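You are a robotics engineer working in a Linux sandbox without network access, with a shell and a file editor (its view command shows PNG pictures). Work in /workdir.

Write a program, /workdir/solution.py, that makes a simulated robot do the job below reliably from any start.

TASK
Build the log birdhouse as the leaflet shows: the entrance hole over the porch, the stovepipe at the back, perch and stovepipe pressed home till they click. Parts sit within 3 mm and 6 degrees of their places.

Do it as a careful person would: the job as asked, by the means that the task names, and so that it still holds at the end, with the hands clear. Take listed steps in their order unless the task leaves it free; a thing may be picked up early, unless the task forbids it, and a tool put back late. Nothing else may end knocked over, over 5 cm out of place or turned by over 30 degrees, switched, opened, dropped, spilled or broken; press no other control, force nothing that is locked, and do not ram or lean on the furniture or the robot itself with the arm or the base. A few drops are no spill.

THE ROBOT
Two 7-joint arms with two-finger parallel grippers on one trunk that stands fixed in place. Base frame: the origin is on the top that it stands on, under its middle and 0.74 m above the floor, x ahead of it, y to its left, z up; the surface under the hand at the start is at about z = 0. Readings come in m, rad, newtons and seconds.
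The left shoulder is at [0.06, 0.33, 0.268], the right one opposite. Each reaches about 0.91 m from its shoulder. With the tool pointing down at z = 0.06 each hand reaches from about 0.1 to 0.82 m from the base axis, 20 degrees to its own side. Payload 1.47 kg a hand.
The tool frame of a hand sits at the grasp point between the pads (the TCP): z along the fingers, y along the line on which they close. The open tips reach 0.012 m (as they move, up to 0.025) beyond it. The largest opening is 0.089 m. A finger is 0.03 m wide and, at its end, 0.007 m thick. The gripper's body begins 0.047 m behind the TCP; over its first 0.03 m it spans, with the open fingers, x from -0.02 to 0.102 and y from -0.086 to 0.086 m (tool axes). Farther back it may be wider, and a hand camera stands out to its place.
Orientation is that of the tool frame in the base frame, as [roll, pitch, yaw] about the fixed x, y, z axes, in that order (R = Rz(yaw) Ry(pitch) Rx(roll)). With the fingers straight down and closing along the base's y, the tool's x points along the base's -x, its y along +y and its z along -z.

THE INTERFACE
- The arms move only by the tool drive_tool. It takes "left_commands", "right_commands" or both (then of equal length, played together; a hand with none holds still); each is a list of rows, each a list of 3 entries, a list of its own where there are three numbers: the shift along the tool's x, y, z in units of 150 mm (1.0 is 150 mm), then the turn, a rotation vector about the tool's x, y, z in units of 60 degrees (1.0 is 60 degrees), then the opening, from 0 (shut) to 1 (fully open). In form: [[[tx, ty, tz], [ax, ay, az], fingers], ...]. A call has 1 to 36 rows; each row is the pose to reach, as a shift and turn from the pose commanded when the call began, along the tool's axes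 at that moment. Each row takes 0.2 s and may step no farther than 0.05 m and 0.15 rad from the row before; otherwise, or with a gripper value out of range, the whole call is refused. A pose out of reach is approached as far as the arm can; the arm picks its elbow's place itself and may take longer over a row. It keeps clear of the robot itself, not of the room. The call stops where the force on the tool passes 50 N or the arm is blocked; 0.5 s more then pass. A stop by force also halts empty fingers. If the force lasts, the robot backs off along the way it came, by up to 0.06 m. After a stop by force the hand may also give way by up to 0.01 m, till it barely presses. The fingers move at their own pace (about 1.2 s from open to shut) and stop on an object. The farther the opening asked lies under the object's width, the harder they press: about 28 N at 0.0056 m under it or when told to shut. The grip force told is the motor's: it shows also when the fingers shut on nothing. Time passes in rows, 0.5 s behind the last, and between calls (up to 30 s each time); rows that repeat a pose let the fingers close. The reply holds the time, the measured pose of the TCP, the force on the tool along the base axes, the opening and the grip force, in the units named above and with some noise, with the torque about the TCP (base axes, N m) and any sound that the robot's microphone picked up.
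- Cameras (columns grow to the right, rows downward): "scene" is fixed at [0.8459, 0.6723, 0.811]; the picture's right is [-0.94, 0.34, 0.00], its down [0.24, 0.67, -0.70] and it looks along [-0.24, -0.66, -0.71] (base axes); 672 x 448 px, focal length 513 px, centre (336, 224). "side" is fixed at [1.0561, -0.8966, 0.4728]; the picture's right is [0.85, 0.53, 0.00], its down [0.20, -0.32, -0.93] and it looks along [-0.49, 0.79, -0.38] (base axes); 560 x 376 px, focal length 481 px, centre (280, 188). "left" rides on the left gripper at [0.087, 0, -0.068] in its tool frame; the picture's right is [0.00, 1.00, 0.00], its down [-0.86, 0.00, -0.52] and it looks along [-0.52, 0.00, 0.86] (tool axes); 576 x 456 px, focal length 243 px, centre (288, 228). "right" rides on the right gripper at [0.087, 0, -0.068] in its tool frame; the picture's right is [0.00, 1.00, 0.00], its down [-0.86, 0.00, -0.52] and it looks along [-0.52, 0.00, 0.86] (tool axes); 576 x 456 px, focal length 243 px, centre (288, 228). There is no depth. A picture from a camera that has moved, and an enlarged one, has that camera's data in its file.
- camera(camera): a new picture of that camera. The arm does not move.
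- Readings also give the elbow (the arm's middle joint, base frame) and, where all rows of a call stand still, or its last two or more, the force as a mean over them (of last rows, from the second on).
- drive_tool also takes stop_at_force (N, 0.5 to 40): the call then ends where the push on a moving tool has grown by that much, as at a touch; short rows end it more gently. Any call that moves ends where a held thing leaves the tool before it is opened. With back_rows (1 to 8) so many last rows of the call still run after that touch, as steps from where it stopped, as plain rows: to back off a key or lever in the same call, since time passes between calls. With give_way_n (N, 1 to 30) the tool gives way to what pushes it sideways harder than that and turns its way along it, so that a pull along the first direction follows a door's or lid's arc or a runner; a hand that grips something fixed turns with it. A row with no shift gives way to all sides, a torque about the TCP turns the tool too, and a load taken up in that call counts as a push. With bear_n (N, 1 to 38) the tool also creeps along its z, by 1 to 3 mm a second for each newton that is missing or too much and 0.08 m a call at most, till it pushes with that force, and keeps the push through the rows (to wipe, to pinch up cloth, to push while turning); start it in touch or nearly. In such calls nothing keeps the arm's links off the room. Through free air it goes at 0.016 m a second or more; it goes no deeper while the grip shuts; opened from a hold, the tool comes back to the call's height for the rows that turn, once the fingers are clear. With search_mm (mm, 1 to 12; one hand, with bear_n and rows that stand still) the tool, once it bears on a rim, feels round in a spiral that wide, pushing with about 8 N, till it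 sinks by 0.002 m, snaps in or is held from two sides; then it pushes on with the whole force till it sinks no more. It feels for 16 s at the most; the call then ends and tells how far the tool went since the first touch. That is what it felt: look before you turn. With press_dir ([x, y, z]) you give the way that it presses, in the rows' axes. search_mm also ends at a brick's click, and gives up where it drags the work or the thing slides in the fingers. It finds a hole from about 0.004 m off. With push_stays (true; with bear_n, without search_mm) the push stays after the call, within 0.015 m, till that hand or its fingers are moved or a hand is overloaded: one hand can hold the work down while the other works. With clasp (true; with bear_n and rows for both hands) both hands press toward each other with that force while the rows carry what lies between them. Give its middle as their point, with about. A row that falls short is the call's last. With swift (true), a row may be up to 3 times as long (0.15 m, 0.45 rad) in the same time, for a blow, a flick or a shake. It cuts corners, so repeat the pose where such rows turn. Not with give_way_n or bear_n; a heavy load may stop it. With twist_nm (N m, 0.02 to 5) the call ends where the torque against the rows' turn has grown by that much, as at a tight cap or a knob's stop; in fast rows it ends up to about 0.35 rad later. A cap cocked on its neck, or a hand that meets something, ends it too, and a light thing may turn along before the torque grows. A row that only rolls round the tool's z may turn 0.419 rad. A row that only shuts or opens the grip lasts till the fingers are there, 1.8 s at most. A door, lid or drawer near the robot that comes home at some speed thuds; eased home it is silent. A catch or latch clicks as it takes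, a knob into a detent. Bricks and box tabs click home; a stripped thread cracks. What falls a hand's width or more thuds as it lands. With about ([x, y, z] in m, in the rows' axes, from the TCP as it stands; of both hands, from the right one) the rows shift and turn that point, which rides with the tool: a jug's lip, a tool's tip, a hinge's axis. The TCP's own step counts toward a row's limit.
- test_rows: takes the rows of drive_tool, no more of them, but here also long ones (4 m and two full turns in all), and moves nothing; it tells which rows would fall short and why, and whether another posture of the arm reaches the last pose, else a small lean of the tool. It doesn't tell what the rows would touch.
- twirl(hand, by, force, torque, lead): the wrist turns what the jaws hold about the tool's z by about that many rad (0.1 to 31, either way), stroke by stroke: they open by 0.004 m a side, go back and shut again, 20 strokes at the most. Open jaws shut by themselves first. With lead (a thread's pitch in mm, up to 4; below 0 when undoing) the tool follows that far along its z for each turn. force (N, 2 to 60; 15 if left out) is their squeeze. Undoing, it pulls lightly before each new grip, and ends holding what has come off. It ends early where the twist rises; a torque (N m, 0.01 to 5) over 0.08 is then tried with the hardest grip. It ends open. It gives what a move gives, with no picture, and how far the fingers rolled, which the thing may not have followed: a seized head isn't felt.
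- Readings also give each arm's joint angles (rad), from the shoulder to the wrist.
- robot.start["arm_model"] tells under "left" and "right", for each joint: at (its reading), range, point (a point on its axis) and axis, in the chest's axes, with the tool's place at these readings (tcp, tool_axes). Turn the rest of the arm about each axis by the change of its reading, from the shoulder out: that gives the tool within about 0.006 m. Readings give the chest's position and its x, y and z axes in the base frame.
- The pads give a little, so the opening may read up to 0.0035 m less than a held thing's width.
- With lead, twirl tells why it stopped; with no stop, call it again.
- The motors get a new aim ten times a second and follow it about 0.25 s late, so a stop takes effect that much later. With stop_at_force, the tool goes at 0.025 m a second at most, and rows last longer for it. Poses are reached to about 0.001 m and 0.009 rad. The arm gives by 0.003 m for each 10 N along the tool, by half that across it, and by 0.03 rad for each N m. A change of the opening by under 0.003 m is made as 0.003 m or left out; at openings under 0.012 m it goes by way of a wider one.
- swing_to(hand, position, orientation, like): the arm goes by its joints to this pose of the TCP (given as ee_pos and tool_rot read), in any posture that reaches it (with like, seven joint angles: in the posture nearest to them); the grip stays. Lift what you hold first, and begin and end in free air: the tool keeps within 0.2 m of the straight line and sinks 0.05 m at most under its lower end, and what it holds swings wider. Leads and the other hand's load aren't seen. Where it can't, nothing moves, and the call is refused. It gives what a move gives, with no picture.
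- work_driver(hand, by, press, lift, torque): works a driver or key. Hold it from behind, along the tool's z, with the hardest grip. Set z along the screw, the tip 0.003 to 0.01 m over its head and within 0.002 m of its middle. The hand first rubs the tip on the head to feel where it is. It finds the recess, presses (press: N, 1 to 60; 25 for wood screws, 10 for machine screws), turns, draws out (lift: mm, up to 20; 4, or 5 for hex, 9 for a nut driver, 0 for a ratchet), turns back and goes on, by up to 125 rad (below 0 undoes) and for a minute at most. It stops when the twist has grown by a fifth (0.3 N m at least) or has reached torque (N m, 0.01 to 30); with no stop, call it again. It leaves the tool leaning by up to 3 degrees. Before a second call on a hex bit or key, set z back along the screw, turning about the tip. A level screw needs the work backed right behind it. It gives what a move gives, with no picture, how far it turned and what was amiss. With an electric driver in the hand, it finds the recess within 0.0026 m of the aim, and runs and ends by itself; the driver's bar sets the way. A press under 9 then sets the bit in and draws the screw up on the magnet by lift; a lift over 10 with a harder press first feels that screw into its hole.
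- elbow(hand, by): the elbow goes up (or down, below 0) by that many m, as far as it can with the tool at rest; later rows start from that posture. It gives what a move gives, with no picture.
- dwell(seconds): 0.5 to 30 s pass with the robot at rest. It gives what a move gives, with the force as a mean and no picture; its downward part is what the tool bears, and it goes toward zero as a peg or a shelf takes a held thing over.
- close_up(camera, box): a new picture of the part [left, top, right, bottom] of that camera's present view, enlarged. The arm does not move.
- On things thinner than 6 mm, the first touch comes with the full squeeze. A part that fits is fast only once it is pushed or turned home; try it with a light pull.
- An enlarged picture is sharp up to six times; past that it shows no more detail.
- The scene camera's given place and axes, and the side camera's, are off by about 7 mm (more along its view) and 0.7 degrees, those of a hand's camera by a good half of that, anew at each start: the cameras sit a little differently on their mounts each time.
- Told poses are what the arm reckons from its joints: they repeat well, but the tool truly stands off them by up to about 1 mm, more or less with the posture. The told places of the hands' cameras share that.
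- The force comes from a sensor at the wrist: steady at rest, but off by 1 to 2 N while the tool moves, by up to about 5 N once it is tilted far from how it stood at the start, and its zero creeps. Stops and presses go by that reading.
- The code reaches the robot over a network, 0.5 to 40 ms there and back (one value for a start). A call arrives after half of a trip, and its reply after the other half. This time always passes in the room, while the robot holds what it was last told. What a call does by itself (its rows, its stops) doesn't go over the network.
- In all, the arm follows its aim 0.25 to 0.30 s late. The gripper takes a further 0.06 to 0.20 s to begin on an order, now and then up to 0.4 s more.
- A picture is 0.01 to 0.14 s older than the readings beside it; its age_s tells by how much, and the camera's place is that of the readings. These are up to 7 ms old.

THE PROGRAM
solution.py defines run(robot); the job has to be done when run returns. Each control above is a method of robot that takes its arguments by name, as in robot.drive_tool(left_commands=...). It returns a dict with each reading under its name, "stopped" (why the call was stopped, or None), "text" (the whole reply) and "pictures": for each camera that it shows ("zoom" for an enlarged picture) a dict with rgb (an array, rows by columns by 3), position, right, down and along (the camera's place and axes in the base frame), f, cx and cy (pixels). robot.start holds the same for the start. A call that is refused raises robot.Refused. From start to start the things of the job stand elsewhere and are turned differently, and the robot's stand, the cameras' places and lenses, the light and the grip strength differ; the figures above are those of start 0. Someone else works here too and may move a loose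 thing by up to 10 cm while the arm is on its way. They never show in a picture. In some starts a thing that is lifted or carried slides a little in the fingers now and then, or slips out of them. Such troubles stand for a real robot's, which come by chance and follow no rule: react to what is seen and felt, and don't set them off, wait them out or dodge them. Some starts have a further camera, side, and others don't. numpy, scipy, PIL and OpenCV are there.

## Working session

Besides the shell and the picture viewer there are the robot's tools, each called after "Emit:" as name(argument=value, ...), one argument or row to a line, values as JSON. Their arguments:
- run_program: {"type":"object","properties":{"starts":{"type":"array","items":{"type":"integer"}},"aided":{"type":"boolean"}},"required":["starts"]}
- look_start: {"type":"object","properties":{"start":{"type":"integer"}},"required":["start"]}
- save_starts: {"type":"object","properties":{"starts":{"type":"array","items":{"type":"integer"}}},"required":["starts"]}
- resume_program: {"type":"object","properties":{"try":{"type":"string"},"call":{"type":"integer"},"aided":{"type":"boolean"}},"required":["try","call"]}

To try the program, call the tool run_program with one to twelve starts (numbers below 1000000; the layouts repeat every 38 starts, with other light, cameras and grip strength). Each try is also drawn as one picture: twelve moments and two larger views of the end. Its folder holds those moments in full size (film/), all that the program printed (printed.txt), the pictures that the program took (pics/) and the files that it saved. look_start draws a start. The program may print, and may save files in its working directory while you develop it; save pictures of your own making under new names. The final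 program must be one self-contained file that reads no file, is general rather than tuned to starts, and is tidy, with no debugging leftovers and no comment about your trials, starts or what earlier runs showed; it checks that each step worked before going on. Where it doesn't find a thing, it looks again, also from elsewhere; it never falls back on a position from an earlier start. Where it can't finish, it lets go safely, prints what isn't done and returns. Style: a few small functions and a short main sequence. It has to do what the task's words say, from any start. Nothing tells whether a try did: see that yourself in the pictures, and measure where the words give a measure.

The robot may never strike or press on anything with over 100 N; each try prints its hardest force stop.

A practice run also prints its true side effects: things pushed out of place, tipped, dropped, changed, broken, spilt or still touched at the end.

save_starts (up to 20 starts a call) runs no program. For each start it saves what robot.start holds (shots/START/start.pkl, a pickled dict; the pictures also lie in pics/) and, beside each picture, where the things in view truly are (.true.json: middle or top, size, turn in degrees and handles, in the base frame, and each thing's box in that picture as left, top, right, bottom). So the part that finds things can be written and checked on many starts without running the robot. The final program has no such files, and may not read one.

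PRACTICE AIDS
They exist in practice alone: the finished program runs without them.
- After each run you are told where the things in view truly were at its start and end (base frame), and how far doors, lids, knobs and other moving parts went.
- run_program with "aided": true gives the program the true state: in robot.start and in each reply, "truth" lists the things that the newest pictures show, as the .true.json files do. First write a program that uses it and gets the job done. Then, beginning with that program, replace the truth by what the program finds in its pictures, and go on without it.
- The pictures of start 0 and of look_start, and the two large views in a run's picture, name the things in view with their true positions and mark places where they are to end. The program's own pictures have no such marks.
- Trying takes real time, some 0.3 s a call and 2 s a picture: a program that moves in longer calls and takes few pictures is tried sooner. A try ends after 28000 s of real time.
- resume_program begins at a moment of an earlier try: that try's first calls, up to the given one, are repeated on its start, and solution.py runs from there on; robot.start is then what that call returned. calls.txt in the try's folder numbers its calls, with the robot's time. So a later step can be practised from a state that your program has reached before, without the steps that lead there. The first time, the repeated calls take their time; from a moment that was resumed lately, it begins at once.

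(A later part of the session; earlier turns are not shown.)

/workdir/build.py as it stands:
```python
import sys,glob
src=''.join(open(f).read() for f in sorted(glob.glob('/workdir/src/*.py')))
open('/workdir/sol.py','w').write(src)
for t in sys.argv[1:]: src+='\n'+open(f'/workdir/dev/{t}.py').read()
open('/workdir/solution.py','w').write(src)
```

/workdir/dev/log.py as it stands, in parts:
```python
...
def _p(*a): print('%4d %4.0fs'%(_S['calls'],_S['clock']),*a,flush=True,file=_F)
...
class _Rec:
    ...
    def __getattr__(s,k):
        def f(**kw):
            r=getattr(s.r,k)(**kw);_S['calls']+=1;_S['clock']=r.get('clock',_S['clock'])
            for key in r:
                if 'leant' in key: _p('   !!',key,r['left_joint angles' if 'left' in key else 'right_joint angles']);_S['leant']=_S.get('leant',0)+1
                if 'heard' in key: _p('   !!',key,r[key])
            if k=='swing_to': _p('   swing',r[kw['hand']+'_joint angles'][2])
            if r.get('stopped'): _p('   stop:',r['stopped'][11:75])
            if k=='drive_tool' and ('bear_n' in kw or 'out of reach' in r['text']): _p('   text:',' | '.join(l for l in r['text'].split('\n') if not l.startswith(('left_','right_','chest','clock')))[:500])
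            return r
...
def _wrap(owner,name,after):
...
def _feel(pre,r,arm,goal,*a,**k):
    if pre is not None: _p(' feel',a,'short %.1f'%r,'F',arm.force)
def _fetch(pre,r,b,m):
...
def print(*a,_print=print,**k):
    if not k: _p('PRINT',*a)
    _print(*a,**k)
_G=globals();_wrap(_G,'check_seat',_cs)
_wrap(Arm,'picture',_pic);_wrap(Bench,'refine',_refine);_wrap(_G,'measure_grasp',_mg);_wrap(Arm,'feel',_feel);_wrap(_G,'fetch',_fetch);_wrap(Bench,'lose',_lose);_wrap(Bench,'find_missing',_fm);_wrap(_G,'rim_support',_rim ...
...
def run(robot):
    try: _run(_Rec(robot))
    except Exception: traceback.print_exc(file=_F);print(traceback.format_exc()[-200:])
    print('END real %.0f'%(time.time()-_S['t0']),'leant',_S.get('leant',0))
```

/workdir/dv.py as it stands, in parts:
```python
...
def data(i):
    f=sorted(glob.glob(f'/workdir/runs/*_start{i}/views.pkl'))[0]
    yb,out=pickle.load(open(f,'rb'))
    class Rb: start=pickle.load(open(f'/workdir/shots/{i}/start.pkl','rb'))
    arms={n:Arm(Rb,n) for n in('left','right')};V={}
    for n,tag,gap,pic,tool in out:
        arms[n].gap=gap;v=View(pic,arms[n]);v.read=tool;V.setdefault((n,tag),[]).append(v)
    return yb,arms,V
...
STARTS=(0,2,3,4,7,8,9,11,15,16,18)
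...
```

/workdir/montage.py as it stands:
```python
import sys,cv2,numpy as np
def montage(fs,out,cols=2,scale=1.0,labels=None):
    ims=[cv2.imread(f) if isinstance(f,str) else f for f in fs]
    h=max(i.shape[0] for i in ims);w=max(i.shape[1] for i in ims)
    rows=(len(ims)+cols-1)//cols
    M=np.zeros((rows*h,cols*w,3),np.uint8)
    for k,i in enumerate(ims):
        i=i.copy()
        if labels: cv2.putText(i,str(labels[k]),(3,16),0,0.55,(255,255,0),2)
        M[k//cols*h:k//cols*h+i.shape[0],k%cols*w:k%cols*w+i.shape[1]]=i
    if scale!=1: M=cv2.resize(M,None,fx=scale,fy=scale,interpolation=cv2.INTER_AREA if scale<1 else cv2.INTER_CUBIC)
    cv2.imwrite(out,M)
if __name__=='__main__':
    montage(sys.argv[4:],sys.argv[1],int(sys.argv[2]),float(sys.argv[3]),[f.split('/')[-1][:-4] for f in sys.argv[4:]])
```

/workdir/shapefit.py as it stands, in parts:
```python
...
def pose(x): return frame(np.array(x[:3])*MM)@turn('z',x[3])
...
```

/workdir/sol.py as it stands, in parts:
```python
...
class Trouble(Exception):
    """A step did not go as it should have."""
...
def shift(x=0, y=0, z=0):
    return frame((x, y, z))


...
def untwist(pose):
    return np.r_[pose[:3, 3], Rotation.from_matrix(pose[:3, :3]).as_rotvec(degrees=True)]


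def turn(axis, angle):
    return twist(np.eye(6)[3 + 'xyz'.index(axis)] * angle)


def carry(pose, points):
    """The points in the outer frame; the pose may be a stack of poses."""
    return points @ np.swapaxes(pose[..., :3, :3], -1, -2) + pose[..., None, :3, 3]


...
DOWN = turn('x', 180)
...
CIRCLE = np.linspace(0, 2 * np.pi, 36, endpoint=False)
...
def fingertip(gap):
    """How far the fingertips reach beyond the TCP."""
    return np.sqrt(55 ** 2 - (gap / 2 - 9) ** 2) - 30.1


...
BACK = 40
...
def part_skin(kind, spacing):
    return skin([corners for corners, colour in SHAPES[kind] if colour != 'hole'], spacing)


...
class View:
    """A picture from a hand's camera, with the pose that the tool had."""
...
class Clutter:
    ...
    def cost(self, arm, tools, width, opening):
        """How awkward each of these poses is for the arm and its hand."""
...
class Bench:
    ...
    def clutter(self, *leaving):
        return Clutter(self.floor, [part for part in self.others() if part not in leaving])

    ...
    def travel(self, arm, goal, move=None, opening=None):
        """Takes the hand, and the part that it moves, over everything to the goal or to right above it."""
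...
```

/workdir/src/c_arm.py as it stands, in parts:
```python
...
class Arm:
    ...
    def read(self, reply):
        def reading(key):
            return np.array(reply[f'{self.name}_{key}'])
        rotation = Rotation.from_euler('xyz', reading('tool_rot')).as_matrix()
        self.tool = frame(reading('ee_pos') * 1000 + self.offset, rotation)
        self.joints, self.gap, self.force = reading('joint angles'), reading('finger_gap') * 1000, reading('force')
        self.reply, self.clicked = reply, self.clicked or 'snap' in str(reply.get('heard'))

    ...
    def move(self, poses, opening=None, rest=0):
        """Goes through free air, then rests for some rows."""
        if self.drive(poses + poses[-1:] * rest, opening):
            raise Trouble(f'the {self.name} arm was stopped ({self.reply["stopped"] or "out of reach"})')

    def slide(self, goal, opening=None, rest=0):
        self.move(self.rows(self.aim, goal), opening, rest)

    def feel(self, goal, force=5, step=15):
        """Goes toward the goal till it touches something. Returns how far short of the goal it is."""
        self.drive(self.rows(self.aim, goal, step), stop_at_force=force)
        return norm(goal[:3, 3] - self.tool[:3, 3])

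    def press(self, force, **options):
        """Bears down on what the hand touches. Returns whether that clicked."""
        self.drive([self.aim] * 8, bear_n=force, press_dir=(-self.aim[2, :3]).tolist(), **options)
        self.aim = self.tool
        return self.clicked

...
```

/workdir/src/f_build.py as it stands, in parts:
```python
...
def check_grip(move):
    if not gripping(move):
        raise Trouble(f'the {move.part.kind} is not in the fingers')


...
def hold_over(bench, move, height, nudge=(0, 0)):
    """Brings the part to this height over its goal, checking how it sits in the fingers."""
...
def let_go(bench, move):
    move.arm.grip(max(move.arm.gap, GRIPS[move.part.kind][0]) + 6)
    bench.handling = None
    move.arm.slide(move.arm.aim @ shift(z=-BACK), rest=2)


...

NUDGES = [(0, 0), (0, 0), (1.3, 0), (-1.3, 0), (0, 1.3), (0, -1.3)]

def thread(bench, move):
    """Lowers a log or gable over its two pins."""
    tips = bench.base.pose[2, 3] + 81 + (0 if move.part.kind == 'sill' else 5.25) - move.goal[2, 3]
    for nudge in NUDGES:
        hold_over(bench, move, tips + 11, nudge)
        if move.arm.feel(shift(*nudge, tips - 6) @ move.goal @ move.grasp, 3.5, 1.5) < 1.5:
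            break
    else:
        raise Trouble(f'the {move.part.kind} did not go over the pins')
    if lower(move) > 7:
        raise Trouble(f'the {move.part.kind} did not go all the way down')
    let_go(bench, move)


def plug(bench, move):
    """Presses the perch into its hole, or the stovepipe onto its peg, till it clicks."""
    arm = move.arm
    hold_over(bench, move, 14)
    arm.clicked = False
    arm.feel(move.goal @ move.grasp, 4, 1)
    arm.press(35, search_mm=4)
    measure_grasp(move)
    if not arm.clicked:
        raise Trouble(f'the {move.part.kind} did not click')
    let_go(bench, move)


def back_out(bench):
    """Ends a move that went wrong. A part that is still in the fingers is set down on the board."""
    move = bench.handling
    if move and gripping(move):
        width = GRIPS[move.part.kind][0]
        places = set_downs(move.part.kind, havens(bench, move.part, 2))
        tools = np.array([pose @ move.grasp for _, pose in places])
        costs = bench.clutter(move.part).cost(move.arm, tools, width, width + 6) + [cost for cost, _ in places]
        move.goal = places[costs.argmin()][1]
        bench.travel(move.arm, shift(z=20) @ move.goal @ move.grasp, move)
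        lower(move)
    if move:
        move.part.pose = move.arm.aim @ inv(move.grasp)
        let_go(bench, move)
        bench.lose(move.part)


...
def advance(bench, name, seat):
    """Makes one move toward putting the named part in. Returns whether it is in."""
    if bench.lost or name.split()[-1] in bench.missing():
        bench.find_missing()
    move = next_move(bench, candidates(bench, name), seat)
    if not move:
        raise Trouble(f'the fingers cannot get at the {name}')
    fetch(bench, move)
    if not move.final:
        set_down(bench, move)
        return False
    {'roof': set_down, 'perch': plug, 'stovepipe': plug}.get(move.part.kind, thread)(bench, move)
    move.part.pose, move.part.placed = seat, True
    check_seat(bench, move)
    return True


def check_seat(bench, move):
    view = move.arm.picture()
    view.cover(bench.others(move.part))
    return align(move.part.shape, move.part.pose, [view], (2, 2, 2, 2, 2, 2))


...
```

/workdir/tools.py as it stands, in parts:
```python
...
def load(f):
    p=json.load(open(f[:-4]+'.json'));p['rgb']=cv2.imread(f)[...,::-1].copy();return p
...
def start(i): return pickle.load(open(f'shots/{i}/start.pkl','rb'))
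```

```bash
cd /workdir && head -75 runs/017_start15/log.txt | cut -c1-260; echo; head -32 runs/017_start2/log.txt | cut -c1-260
```

```text
   1    5s    swing 0.003
   2   10s    swing 0.019
   4   15s    swing -0.003
  14   29s    swing 0.033
  28   51s    swing -0.014
  35   61s    swing 0.012
  43   71s    swing 0.026
  57   92s    swing -0.047
  61   96s FOUND; missing [] [('lo', 669, -371, 19, 0), ('lo', 561, -371, 19, 0), ('lo', 400, -370, 19, 0), ('lo', 453, -371, 19, 0), ('lo', 507, -371, 19, 0), ('lo', 616, -398, 19, 0), ('lo', 669, -201, 19, 0), ('lo', 615, -200, 19, 0), ('lo', 349, -111, 10, 
  61   96s STEP perch
  61   96s FETCH perch left cost 6.0 at [613.7 177.   14.7] to [564.1  -0.   20. ] tilt 33/55 G [41.   4.1 23. ] open 24 real 92
  64  134s    swing 0.059
  66  135s  refine perch True sup 0.89 [-0.1 -0.   2.2 -0.   0.4  0.2] z 16.9 roll -0
  68  137s  refine perch True sup 0.90 [-0.4  0.2  0.  -0.   0.  -0.1] z 16.9 roll 0
  69  139s  feel (6,) short 1.8 F [-1.   0.2  0.4]
  70  140s  feel (4, 1) short 1.9 F [-1.1  0.2  0.4]
  72  142s  fetched None gap 14.7 q3 -0.06
  75  150s    swing -0.012
  77  151s  inhand None gap 14.7 sup 0.92 slip [ 0.9 -0.6 -3.5  0.  -0.9  0.2] vs goal [79.6 -1.3 -2.6 -0.1 -0.8  0.4]
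  79  152s  inhand None gap 14.7 sup 0.85 slip [-0.   0.1 -0.3  0.   0.1 -0. ] vs goal [13.8 -0.1 -0.6  0.1 -0.2 -0.3]
  81  156s    stop: row 9 (left hand): the force on the tool changed by as much as w
  81  156s  feel (4, 1) short 9.9 F [ 0.  -1.9  2.4]
  82  173s    text: left joints allow a turn about the tool's z of: [4.887, -2.269] | the left tool went since the first touch: [-0.0026, 0.003, -0.0044]
  83  173s  inhand the perch sits oddly in the fingers gap 15.3 sup 0.35 slip [ 0.  0. -0.  0. -0. -0.] vs goal [ 5.6 -3.7 -1.  -2.8 -1.1 -0.4]
  83  173s PRINT perch: the perch sits oddly in the fingers
  85  179s    swing -0.016
  87  185s  feel (10,) short 0.8 F [-1.   1.5 -0.6]
  88  187s  feel (4, 1) short 0.8 F [-1.2  1.9  1.5]
  90  189s LOSE perch [610.  290.   14.4]
  94  194s LOSE sill [685.6  -0.4  10.4]
  94  194s FOUND; missing [] [('pe', 608, 285, 17, 0), ('si', 687, -1, 9, 0)]
  94  194s FETCH perch left cost 1.3 at [607.8 284.7  16.8] to [564.1  -0.   20. ] tilt 32/55 G [33.   0.  20.9] open 24 real 175
  97  208s    swing 0.019
  99  208s  refine perch True sup 0.98 [ 0.8 -0.6  0.  -0.  -0.   0.1] z 16.9 roll -0
 101  210s  refine perch True sup 0.98 [-0.3 -0.  -0.8  0.   0.2 -0.1] z 16.0 roll -0
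 102  212s  feel (6,) short 1.3 F [-0.8  0.8 -0.5]
 103  213s  feel (4, 1) short 2.0 F [-0.6  1.   0.1]
 105  215s  fetched None gap 15.3 q3 -0.03
 108  222s    swing 0.019
 110  223s  inhand None gap 15.3 sup 0.95 slip [-0.4 -0.2 -0.7  0.  -0.2 -0.1] vs goal [85.5 -0.5  0.4 -0.1 -0.2 -0.2]
 112  225s  inhand None gap 15.3 sup 0.97 slip [-0.2  0.   0.1  0.   0.2 -0. ] vs goal [14.3 -0.8 -0.   0.2  0.2  0. ]
 114  229s  feel (4, 1) short 1.6 F [-0.2 -2.1  2. ]
 115  246s    text: left joints allow a turn about the tool's z of: [0.698, -5.411] | the left tool went since the first touch: [-0.0093, -0.0012, -0.0008]
 116  246s  inhand None gap 15.3 sup 0.93 slip [ 0.5  0.2 -0.   0.   0.7  0.1] vs goal [-0.1 -8.8 -3.1 -1.5  0.3 -0.4]
 116  246s PRINT perch: the perch did not click
 118  252s    swing 0.01
 120  258s  feel (10,) short 0.5 F [-0.5  1.3 -1. ]
 121  260s  feel (4, 1) short 1.2 F [-1.6  2.   1.6]
 123  262s LOSE perch [580.  220.   14.4]
 126  270s    swing -0.017
 130  273s LOSE stovepipe [661.5 249.9  15. ]
 130  273s LOSE sill [632.   -0.4   9. ]
 130  273s FOUND; missing [] [('pe', 580, 219, 17, 0), ('st', 651, 251, 17, 0), ('si', 627, 0, 9, 0)]
 130  273s FETCH perch left cost 1.2 at [579.7 218.8  16.8] to [564.1  -0.   20. ] tilt 32/55 G [33.   0.  20.9] open 24 real 274
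 133  287s    swing 0.007
 135  288s  refine perch True sup 0.95 [ 1.2 -0.6  0.  -0.  -0.   0.3] z 16.9 roll -0
 135  288s LOSE gable [464.2 194.7  18.1]
 135  288s  fetched things near the perch are not as they were gap 24.0 q3 0.01
 135  288s PRINT perch: things near the perch are not as they were
 142  304s    swing 0.002
 149  316s    swing 0.026
 156  328s    swing 0.01
 160  338s    swing -0.012
 168  346s LOSE log [ 615.2 -200.5   19.3]
 168  346s LOSE log [ 561.2 -200.4   19.2]
 168  346s FOUND; missing [] [('lo', 608, -200, 19, 0), ('lo', 554, -201, 19, 0), ('ga', 455, 194, 19, 0)]
 168  346s FETCH perch left cost 1.2 at [579.1 217.6  16.9] to [564.1  -0.   20. ] tilt 32/55 G [33.   0.  20.9] open 24 real 331
 171  365s    swing 0.014
 175  374s    swing 0.014
 177  375s  refine perch True sup 0.93 [-0.   0.1 -0.   0.  -0.   0. ] z 16.9 roll 0
 179  376s  refine perch True sup 0.92 [-0.2 -0.1 -0.9  0.   0.2 -0.1] z 15.9 roll 0
 180  378s  feel (6,) short 0.8 F [-0.2  1.2 -0.6]
 181  380s  feel (4, 1) short 0.6 F [-0.8  1.4 -0.3]
 183  382s  fetched None gap 15.3 q3 -0.00
 185  388s    swing 0.0

   1    5s    swing 0.005
   2   10s    swing 0.035
   4   15s    swing 0.002
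  14   29s    swing 0.007
  19   35s    swing 0.04
  26   48s    swing -0.251
  30   52s    swing -0.016
  39   64s    swing 0.009
  50   79s    swing 0.033
  61   96s    swing -0.016
  65   99s FOUND; missing [] [('lo', 510, -445, 19, 0), ('lo', 452, -435, 19, 0), ('lo', 616, -421, 19, 0), ('lo', 562, -421, 19, 0), ('lo', 382, -441, 19, 0), ('lo', 616, -250, 19, 0), ('lo', 669, -251, 19, 2), ('lo', 400, -250, 20, 0), ('ro', 476, 354, 3, -4
  65   99s STEP perch
  65   99s FETCH perch left cost 4.0 at [601.6  74.   15.8] to [565.  -50.1  20. ] tilt 14/75 G [40.8  0.  23. ] open 24 real 91
  68  136s  refine perch True sup 0.94 [ 0.5  1.   1.1 -0.1 -1.6 -1.7] z 16.9 roll 0
  70  137s  refine perch True sup 0.91 [-0.1 -0.  -0.  -0.  -0.   0. ] z 16.9 roll -0
  71  139s  feel (6,) short 1.1 F [-0.6 -0.2  0.2]
  72  141s  feel (4, 1) short 1.7 F [-0.6 -0.2 -0.5]
  74  143s  fetched None gap 14.8 q3 0.05
  77  151s    swing 0.031
  79  152s  inhand None gap 14.8 sup 0.90 slip [ 0.   0.  -0.6 -0.  -0.3  0. ] vs goal [74.1  0.8  1.2 -0.1 -0.5  0.1]
  81  154s  inhand None gap 14.8 sup 0.93 slip [-1.6 -0.  -0.5 -0.   0.4 -0. ] vs goal [12.7  0.  -0.4 -0.1  0.5 -0.1]
  83  159s  feel (4, 1) short 3.1 F [-0.4 -0.3  0.2]
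  84  176s    text: left joints allow a turn about the tool's z of: [0.524, -5.411] | the left tool went since the first touch: [-0.0038, 0.0006, -0.0005]
  85  176s  inhand None gap 14.8 sup 0.67 slip [-1.8 -0.  -3.  -0.   0.2 -0.1] vs goal [-2.2 -2.6 -3.5 -1.8  0.4 -1.7]
  85  176s PRINT perch: the perch did not click
  88  184s    swing -0.003
  90  189s  feel (10,) short 0.4 F [-0.4 -0.4 -0.2]
  91  192s  feel (4, 1) short 0.2 F [-0.5  0.2  1.4]
  93  194s LOSE perch [520.  160.   14.4]
  97  199s FOUND; missing [] [('pe', 523, 163, 17, 0)]
  97  199s FETCH perch left cost 0.9 at [522.6 162.6  16.9] to [565.  -50.1  20. ] tilt 32/55 G [33.   0.  20.9] open 24 real 182
  99  204s  refine perch True sup 1.00 [ 1.4 -0.8 -0.   0.  -0.   0.4] z 16.9 roll -0
```

View /workdir/runs/017_start2/film.png

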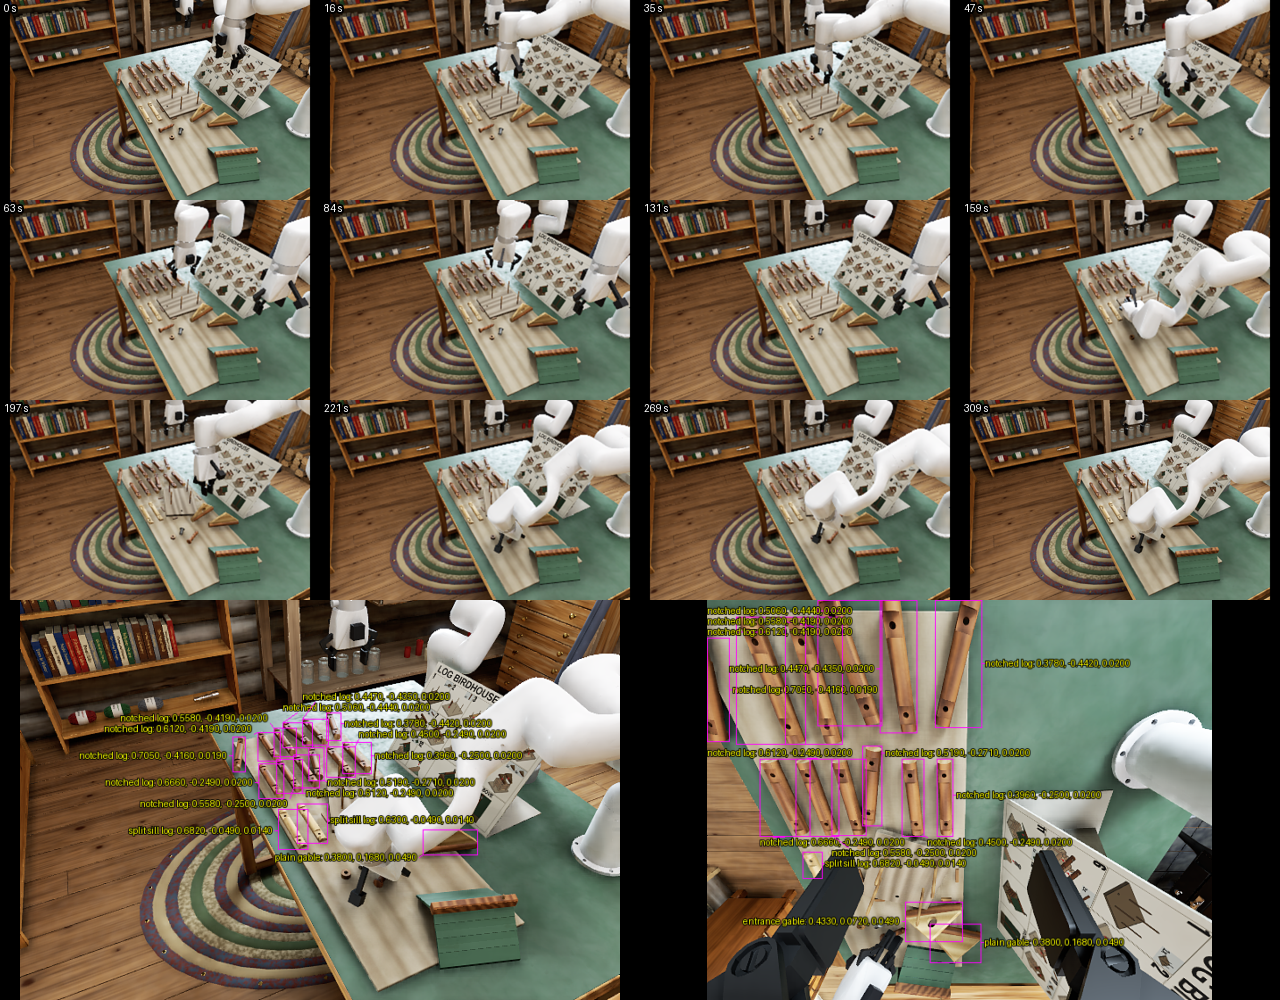

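```bash
cd /workdir && python3 - <<'EOF'
p='src/f_build.py';s=open(p).read()
old=s[s.index("def plug("):s.index("def back_out(")]
new='''def plug(bench, move):
    """Starts the perch in its hole, or the stovepipe on its peg."""
    hold_over(bench, move, 14)
    move.arm.clicked = False
    for nudge in NUDGES:
        move.arm.slide(shift(*nudge, 13) @ move.goal @ move.grasp, rest=1)
        check_grip(move)
        if move.arm.feel(shift(*nudge, 0) @ move.goal @ move.grasp, 6, 1) < 5:
            return let_go(bench, move)
    raise Trouble(f'the {move.part.kind} did not find its place')


def press_home(bench, arm, part):
    """Presses on the top of the perch or the stovepipe with the fingertips till it clicks."""
    top = carry(part.pose, part_skin(part.kind, 9))[:, 2].max() + fingertip(0)
    tools = np.array([shift(*part.pose[:2, 3], top) @ turn('z', yaw) @ DOWN for yaw in range(0, 360, 30)])
    tool = tools[bench.clutter(part).cost(arm, tools, 2, 4).argmin()]
    bench.travel(arm, shift(z=20) @ tool, opening=0)
    arm.slide(shift(z=12) @ tool, rest=2)
    arm.feel(shift(z=-4) @ tool, 4, 1)
    for force in (12, 20, 28, 38):
        if arm.clicked or arm.press(force):
            break
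    arm.slide(shift(z=BACK) @ tool, rest=2)


'''
s=s.replace(old,new)
s=s.replace("NUDGES = [(0, 0), (0, 0), (1.3, 0), (-1.3, 0), (0, 1.3), (0, -1.3)]","NUDGES = [(0, 0)] + [(r * np.cos(a), r * np.sin(a)) for r, step in ((1.5, 6), (3, 3)) for a in CIRCLE[::step]]")
s=s.replace("    for nudge in NUDGES:\n        hold_over(bench, move, tips + 11, nudge)","    for nudge in NUDGES[:1] + NUDGES[:7]:\n        hold_over(bench, move, tips + 11, nudge)")
s=s.replace("""    check_seat(bench, move)
    return True
""","""    check_seat(bench, move)
    if move.part.kind in ('perch', 'stovepipe'):
        press_home(bench, move.arm, move.part)
    return True
""")
open(p,'w').write(s)
p='dev/log.py';s=open(p).read()
s=s.replace("_p(' feel',a,'short %.1f'%r,'F',arm.force)","_p(' feel',a,'short %.1f'%r,arm.tool[:3,3]-goal[:3,3],'F',arm.force)")
s=s.replace("_G=globals()","""def _sl(pre,r,arm,goal,*a,**k):
    if pre is not None and TRACK: _p('  slide',arm.tool[:3,3]-goal[:3,3],untwist(arm.tool@inv(goal))[3:])
def _pr(pre,r,arm,*a,**k):
    if pre is not None: _p(' press',a,r,arm.tool[:3,3],arm.force)
TRACK=1
_wrap(Arm,'slide',_sl);_wrap(Arm,'press',_pr)
_G=globals()""",1)
s=s.replace("            if k=='swing_to': _p('   swing',r[kw['hand']+'_joint angles'][2])\n","")
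s=s.replace("if k=='drive_tool' and ('bear_n' in kw or 'out of reach' in r['text'])","if k=='drive_tool' and 'out of reach' in r['text']")
s=s.replace("if r.get('stopped'): _p","if r.get('stopped') and 'as much as was asked' not in r['stopped']: _p")
s=s.replace("print(traceback.format_exc()[-200:])","print(traceback.format_exc()[-100:])")
open(p,'w').write(s)
EOF
python3 build.py log
```

```text
(no output)
```

Emit:
run_program(
  starts=[15,2],
)

```text
start 15: the program ran to its end; ended at 1610 s after 1021 calls; force stops 0; side effects: none; picture: runs/018_start15/film.png
truly, at the start (base frame, m): split sill log middle [0.686, 0.0, 0.014], turned 90.0 degrees; split sill log middle [0.634, 0.0, 0.014], turned 90.0 degrees; notched log middle [0.67, -0.2, 0.02], turned 90.0 degrees; notched log middle [0.67, -0.37, 0.02], turned 90.0 degrees; notched log middle [0.616, -0.2, 0.02], turned 90.0 degrees; notched log middle [0.617, -0.397, 0.02], turned 80.0 degrees; notched log middle [0.562, -0.2, 0.02], turned 90.0 degrees; notched log middle [0.562, -0.37, 0.02], turned 90.0 degrees; notched log middle [0.508, -0.2, 0.02], turned 90.0 degrees; notched log middle [0.508, -0.37, 0.02], turned 90.0 degrees; notched log middle [0.454, -0.2, 0.02], turned 90.0 degrees; notched log middle [0.454, -0.37, 0.02], turned 90.0 degrees; notched log middle [0.349, -0.111, 0.011], turned -90.0 degrees; notched log middle [0.4, -0.37, 0.02], turned 90.0 degrees; entrance gable middle [0.465, 0.135, 0.049], turned 180.0 degrees; plain gable middle [0.465, 0.195, 0.049], turned 180.0 degrees
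truly, at the end (base frame, m): split sill log middle [0.465, 0.049, 0.026], turned 0.0 degrees; split sill log middle [0.466, -0.048, 0.026], turned 180.0 degrees; notched log middle [0.513, 0.0, 0.054], turned -90.0 degrees; notched log middle [0.466, 0.049, 0.086], turned 0.0 degrees; notched log middle [0.466, -0.047, 0.043], turned 0.0 degrees; notched log middle [0.417, 0.001, 0.075], turned 90.0 degrees; notched log middle [0.466, 0.049, 0.043], turned 0.0 degrees; notched log middle [0.514, 0.001, 0.075], turned -90.0 degrees; notched log middle [0.513, 0.0, 0.032], turned -91.0 degrees; notched log middle [0.465, -0.047, 0.065], turned 180.0 degrees; notched log middle [0.417, 0.0, 0.032], turned 90.0 degrees; notched log middle [0.465, 0.049, 0.065], turned 180.0 degrees; notched log middle [0.465, -0.048, 0.086], turned 0.0 degrees; notched log middle [0.418, 0.0, 0.054], turned -90.0 degrees; entrance gable middle [0.513, 0.001, 0.126], turned 90.0 degrees; plain gable middle [0.418, 0.0, 0.126], turned 90.0 degrees
perch: things near the perch are not as they were
log: the fingers met something beside the log
log: things near the log are not as they were
entrance gable: the gable did not go over the pins
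entrance gable: the gable did not go over the pins
entrance gable: the gable did not go over the pins
stovepipe: the fingers met something beside the stovepipe
stovepipe: the stovepipe sits oddly in the fingers
stovepipe: the stovepipe sits oddly in the fingers
stovepipe: the fingers met something beside the stovepipe
stovepipe: the stovepipe sits oddly in the fingers
stovepipe: the fingers met something beside the stovepipe
stovepipe: the fingers met something beside the stovepipe
stovepipe: the fingers met something beside the stovepipe
se Trouble(f'the {name} could not be put in')
<run_path>.Trouble: the stovepipe could not be put in

END real 2190 leant 0

start 2: the program ran to its end; ended at 843 s after 475 calls; force stops 0; side effects: none; picture: runs/018_start2/film.png
truly, at the start (base frame, m): split sill log middle [0.686, -0.05, 0.014], turned 90.0 degrees; split sill log middle [0.634, -0.05, 0.014], turned 90.0 degrees; notched log middle [0.67, -0.25, 0.02], turned 90.0 degrees; notched log middle [0.708, -0.417, 0.019], turned -113.0 degrees; notched log middle [0.616, -0.25, 0.02], turned 90.0 degrees; notched log middle [0.616, -0.42, 0.02], turned 90.0 degrees; notched log middle [0.562, -0.25, 0.02], turned 90.0 degrees; notched log middle [0.562, -0.42, 0.02], turned 90.0 degrees; notched log middle [0.508, -0.25, 0.02], turned 90.0 degrees; notched log middle [0.51, -0.445, 0.02], turned -80.0 degrees; notched log middle [0.454, -0.25, 0.02], turned 90.0 degrees; notched log middle [0.451, -0.436, 0.02], turned 92.0 degrees; notched log middle [0.4, -0.25, 0.02], turned 90.0 degrees; notched log middle [0.382, -0.442, 0.02], turned -106.0 degrees; entrance gable middle [0.438, 0.071, 0.049], turned 14.0 degrees; plain gable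 middle [0.385, 0.168, 0.049], turned -17.0 degrees
truly, at the end (base frame, m): split sill log middle [0.466, -0.002, 0.026], turned 180.0 degrees; split sill log middle [0.605, 0.242, 0.014], turned 30.0 degrees; notched log middle [0.67, -0.25, 0.02], turned 90.0 degrees; notched log middle [0.708, -0.417, 0.019], turned -112.0 degrees; notched log middle [0.616, -0.25, 0.02], turned 90.0 degrees; notched log middle [0.616, -0.42, 0.02], turned 90.0 degrees; notched log middle [0.562, -0.25, 0.02], turned 90.0 degrees; notched log middle [0.562, -0.42, 0.02], turned 90.0 degrees; notched log middle [0.508, -0.25, 0.02], turned 90.0 degrees; notched log middle [0.51, -0.445, 0.02], turned -80.0 degrees; notched log middle [0.454, -0.25, 0.02], turned 90.0 degrees; notched log middle [0.451, -0.436, 0.02], turned 92.0 degrees; notched log middle [0.4, -0.25, 0.02], turned 90.0 degrees; notched log middle [0.382, -0.442, 0.02], turned -106.0 degrees; entrance gable middle [0.438, 0.071, 0.049], turned 14.0 degrees; plain gable middle [0.385, 0.168, 0.049], turned -17.0 degrees
perch: things near the perch are not as they were
sill: the left arm was stopped (stopped in row 3 (left hand): the held thing left the tool; the commanded pose is now the measured one)
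sill: the sill did not go all the way down
sill: the left arm was stopped (stopped in row 1 (left hand): the held thing left the tool; the commanded pose is now the measured one)
sill: things near the sill are not as they were
sill: the fingers cannot get at the sill
ed:
>  - src is not a numpy array, neither a scalar
>  - Expected Ptr<cv::UMat> for argument 'src'


END real 687 leant 0
```

```bash
cd /workdir; head -62 runs/018_start15/log.txt | cut -c1-170 | sed 's/  */ /g'
```

```text
 61 96s FOUND; missing [] [('lo', 669, -371, 19, 0), ('lo', 561, -371, 19, 0), ('lo', 453, -370, 19, 0), ('lo', 400, -370, 19, 0), ('lo', 507, -370, 19, 0), ('lo', 616
 61 96s STEP perch
 61 96s FETCH perch right cost 5.3 at [614. 176.9 15. ] to [564.2 -0.1 20. ] tilt 32/55 G [49. -0. 23.4] open 24 real 103
 65 134s refine perch True sup 1.00 [-0.2 -0.2 1.9 -0. 0.2 -0.2] z 16.9 roll 0
 66 135s slide [ 0.5 0.4 -0.8] [-0.3 -0.1 -0.2]
 67 135s refine perch True sup 0.93 [-0.4 -0. 0. -0. 0. 0. ] z 16.9 roll -0
 67 135s LOSE sill [685.2 -0.3 11.1]
 67 135s fetched things near the perch are not as they were gap 23.7 q3 -0.06
 67 135s PRINT perch: things near the perch are not as they were
 103 203s FOUND; missing [] [('si', 685, 0, 8, -2)]
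 103 203s FETCH perch right cost 5.2 at [614.6 177.3 16.9] to [564.2 -0.1 20. ] tilt 32/55 G [49. -0. 23.4] open 24 real 173
 108 218s refine perch True sup 1.00 [ 0.6 -0.1 -0. 0. -0. 0.1] z 16.9 roll -0
 109 220s slide [ 0.4 0.6 -0.6] [-0.1 -0. 0.1]
 110 220s refine perch True sup 0.91 [-0.5 -0.1 -0. -0. 0. -0.1] z 16.8 roll 0
 111 222s feel (6,) short 1.4 [1.4 0.4 0.2] F [0. 0.1 0. ]
 112 223s feel (4, 1) short 0.8 [ 0.5 0.2 -0.5] F [-0.3 -0.3 0.1]
 114 225s slide [ 0.2 0.9 -0.8] [ 0.2 0.3 -0.3]
 114 225s fetched None gap 14.4 q3 -0.04
 119 233s inhand None gap 14.4 sup 0.93 slip [ 0.5 -0.1 -4.2 -0. -0.3 0.1] vs goal [65.8 0. -2.7 0.1 -0.4 0.1]
 120 234s slide [-0.5 1.2 0. ] [ 0.1 0.1 -0.1]
 121 234s inhand None gap 14.4 sup 0.91 slip [-0.1 -0.2 0.2 -0. 0. 0.1] vs goal [13.7 0.4 0.5 0. 0. -0. ]
 122 236s slide [ 0.2 1.9 -0.1] [ 0.1 0. -0.1]
 123 237s slide [0.2 1.9 1. ] [ 0.1 0. -0.1]
 124 240s feel (6, 1) short 2.0 [-0.1 2. 0.6] F [0. 0.2 0.1]
 126 242s slide [0.3 2.3 0.8] [ 0. -0. -0.1]
 127 242s seat [-0.3 0.9 0.3 0. -0.1 0.4] sup 0.86
 130 249s slide [ 0.4 1.4 -0.2] [-0. 0.2 -0.4]
 131 253s feel (4, 1) short 5.7 [0.6 1.7 5.5] F [0.3 0. 1.3]
 132 255s press (12,) False [566. 2.3 116.3] [-1.2 -1.3 11.2]
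 133 257s !! heard snap
 133 257s press (20,) True [567.4 3. 115.3] [-3.4 -1.9 19.7]
 134 258s slide [ -3.5 -1.6 -14. ] [-0.1 0.1 0.2]
 134 258s STEP sill
 134 258s FETCH sill right cost 3.4 at [685.2 0.2 7.9] to [464.1 47.7 20. ] tilt 2/0 G [-20. 0. 26.9] open 32 real 229
 136 263s refine sill True sup 0.78 [-0.6 -0.3 -0.2 -0.4 -0.1 0.4] z 7.7 roll -2
 137 265s slide [-0.2 0.9 -0.5] [-0. 0.1 0.2]
 138 265s refine sill True sup 0.87 [ 0. -0.1 0. -0.1 0. 0.1] z 7.7 roll -2
 139 267s feel (6,) short 1.0 [-0.6 0.7 -0.3] F [ 0.3 -0.1 -0.1]
 140 268s feel (4, 1) short 1.2 [-0.5 1.1 -0.3] F [ 0.4 -0.4 0.6]
 142 271s slide [0.7 0.3 0.5] [ 0. 0.1 -0.5]
 142 271s fetched None gap 21.9 q3 0.15
 144 276s inhand None gap 21.9 sup 0.86 slip [-0.6 0.1 -0.7 1.6 0.5 -0.1] vs goal [-0.2 1. 91.9 1.7 0.7 -0.4]
 145 277s slide [-0.3 0.3 -0.3] [-0.1 -0.1 0.1]
 146 280s feel (3.5, 1.5) short 1.1 [-0.2 1. -0.4] F [-0.1 -0.5 0.4]
 147 283s feel (10,) short 0.8 [-0.2 0.6 -0.5] F [ 0.2 -0.3 0. ]
 148 285s feel (4, 1) short 2.3 [0.1 0.9 2.1] F [ 0.5 -0.2 1.2]
 150 288s slide [-0.2 -0.1 0.2] [0.1 0. 0. ]
 151 288s seat [-0. 0.2 -2.4 -0.4 0.2 0. ] sup 0.92
 151 288s STEP sill
 151 288s FETCH sill right cost 3.8 at [632.2 -0.4 8.9] to [464.3 -48.3 20. ] tilt 5/5 G [-20. -2.3 26.8] open 32 real 259
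 153 293s refine sill True sup 0.98 [-0.1 -1.1 -0. -0. -0. -0.1] z 8.9 roll 0
 154 294s slide [-1.1 0.4 -0.7] [ 0.3 0. -0. ]
 155 294s refine sill True sup 0.93 [ 0.2 -0. -0.1 -0. -0. 0. ] z 8.9 roll -0
 156 296s feel (6,) short 0.8 [ 0.2 0.2 -0.8] F [ 0.3 -0.3 -0.1]
 157 298s feel (4, 1) short 0.8 [ 0.6 0.4 -0.4] F [ 0.1 -0.1 0.3]
 159 300s slide [-0.5 0.7 -1.2] [-0.2 0.1 -0. ]
 159 300s fetched None gap 18.3 q3 0.21
 163 306s inhand None gap 18.3 sup 0.86 slip [ 0.8 0.7 -3.8 -6.3 -0.2 0. ] vs goal [ 0.7 1. 88.7 -6.3 -0.3 0.1]
 164 308s slide [-0.4 0.4 -0.5] [-0.1 -0. -0.1]
 165 308s inhand None gap 18.3 sup 0.90 slip [-0.1 0.1 -0.6 -3.7 0.3 -0.1] vs goal [ 0.1 0. 91.4 -3.6 0.3 -0. ]
 166 309s slide [ 0. 0.4 -0.2] [ 0.2 0. -0.2]
 167 309s inhand None gap 18.3 sup 0.89 slip [-0. -0.1 0.1 -0.7 0.1 0. ] vs goal [-0.1 -0.4 92.1 -0.8 0.1 -0.1]
```

View /workdir/runs/018_start15/film.png

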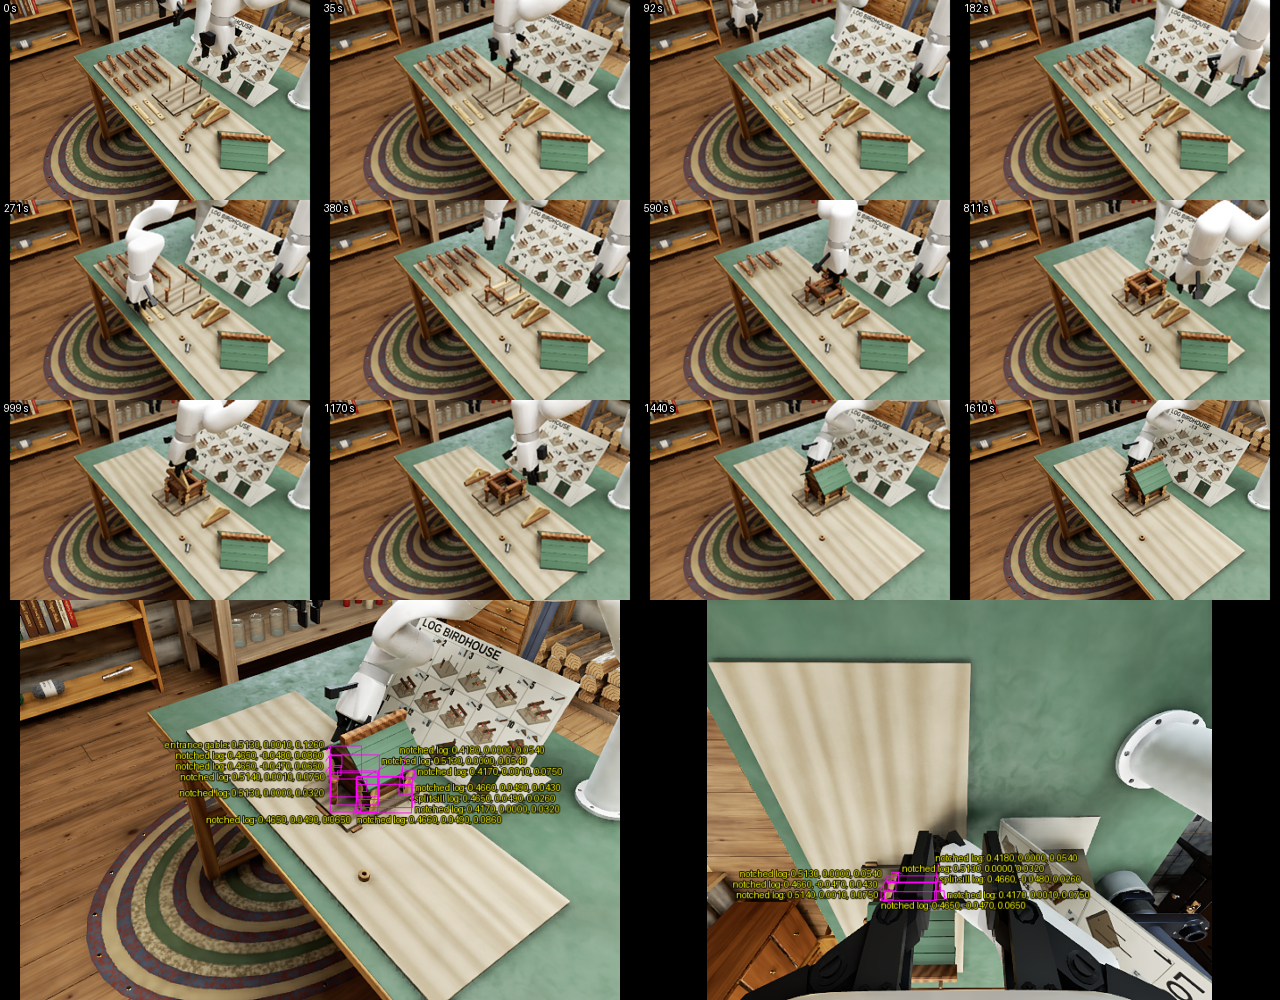

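```bash
cd /workdir && cat > t_h.py <<'EOF'
exec(open('/workdir/dv.py').read())
for i in STARTS[:6]+(15,):
    yb,arms,V=data(i)
    for n in arms:
        D=np.array([untwist(inv(v.read)@v.told) for k,vs in V.items() if k[0]==n for v in vs])
        print(i,n,D.mean(0),D.std(0))
for i in (0,2,15):
    s=pickle.load(open(f'shots/{i}/start.pkl','rb'))
    class Rb: start=s
    for n in ('left','right'):
        a=Arm(Rb,n);v=View(s['pictures'][n],a);print(i,n,untwist(inv(a.tool)@v.told))
EOF
python3 t_h.py; grep -n "STEP\|PRINT" runs/018_start15/log.txt | sed 's/  */ /g' | cut -c1-90 | head -40
```

```text
0 left [-0.4  -0.08  0.23  0.01  0.05  0.  ] [0.67 0.36 0.18 0.05 0.08 0.03]
0 right [-0.24 -0.16 -0.35 -0.    0.02 -0.01] [0.5  0.39 0.14 0.05 0.08 0.04]
2 left [-0.16  0.48  0.39 -0.02  0.04 -0.02] [0.65 0.68 0.23 0.06 0.06 0.04]
2 right [-0.17  0.24 -0.11  0.02  0.03 -0.03] [0.5  0.35 0.2  0.03 0.06 0.04]
3 left [ 0.08 -0.07 -0.04 -0.02  0.01  0.02] [0.36 0.48 0.08 0.03 0.04 0.03]
3 right [ 0.02 -0.01 -0.44  0.01  0.01  0.06] [0.21 0.35 0.14 0.04 0.04 0.03]
4 left [ 1.19 -0.27  1.02  0.    0.    0.05] [0.42 0.55 0.2  0.08 0.07 0.05]
4 right [ 0.05  0.01 -0.1   0.01  0.05  0.05] [0.39 0.43 0.24 0.06 0.09 0.05]
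7 left [-0.12  0.15  0.15  0.    0.02  0.07] [0.54 0.61 0.13 0.03 0.05 0.05]
7 right [-0.23 -0.03 -0.28 -0.03  0.05  0.06] [0.39 0.4  0.16 0.05 0.04 0.03]
8 left [-0.42 -0.12  0.3  -0.    0.03 -0.  ] [0.81 0.5  0.2  0.04 0.06 0.03]
8 right [-0.08 -0.13 -0.38  0.    0.01 -0.03] [0.51 0.4  0.13 0.04 0.04 0.03]
15 left [-0.13 -0.12  0.02  0.02 -0.01 -0.05] [0.43 0.46 0.16 0.05 0.04 0.05]
15 right [ 0.03  0.08 -0.3   0.01  0.02 -0.05] [0.27 0.3  0.12 0.04 0.05 0.02]
0 left [ 0.26 -0.53  0.49 -0.06  0.06 -0.  ]
0 right [-0.35  0.76 -0.06 -0.17  0.07  0.02]
2 left [-0.9   0.04  0.4  -0.03 -0.   -0.06]
2 right [ 0.18  0.61 -0.22 -0.06 -0.01 -0.09]
15 left [0.83 0.18 0.15 0.09 0.03 0.  ]
15 right [-0.16 -0.4  -0.27  0.03  0.07 -0.05]
2: 61 96s STEP perch
9: 67 135s PRINT perch: things near the perch are not as they were
33: 134 258s STEP sill
49: 151 288s STEP sill
69: 174 321s STEP log
87: 200 366s STEP log
94: 205 373s PRINT log: the fingers met something beside the log
115: 234 421s STEP log
137: 257 452s STEP log
159: 280 484s STEP log
177: 304 520s STEP log
205: 339 569s STEP log
223: 361 602s STEP log
241: 384 635s STEP log
259: 408 671s STEP log
277: 427 698s STEP log
284: 434 711s PRINT log: things near the log are not as they were
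303: 460 752s STEP log
323: 487 794s STEP entrance gable
393: 568 892s PRINT entrance gable: the gable did not go over the pins
445: 644 1008s PRINT entrance gable: the gable did not go over the pins
505: 728 1131s PRINT entrance gable: the gable did not go over the pins
534: 782 1222s STEP plain gable
570: 819 1266s STEP roof
588: 839 1292s STEP stovepipe
595: 844 1301s PRINT stovepipe: the fingers met something beside the stovepipe
608: 863 1331s PRINT stovepipe: the stovepipe sits oddly in the fingers
623: 895 1390s PRINT stovepipe: the stovepipe sits oddly in the fingers
636: 922 1440s PRINT stovepipe: the fingers met something beside the stovepipe
649: 950 1487s PRINT stovepipe: the stovepipe sits oddly in the fingers
662: 977 1537s PRINT stovepipe: the fingers met something beside the stovepipe
672: 999 1574s PRINT stovepipe: the fingers met something beside the stovepipe
682:1021 1610s PRINT stovepipe: the fingers met something beside the stovepipe
696:1021 1610s PRINT se Trouble(f'the {name} could not be put in')
699:1021 1610s PRINT END real 2190 leant 0
```

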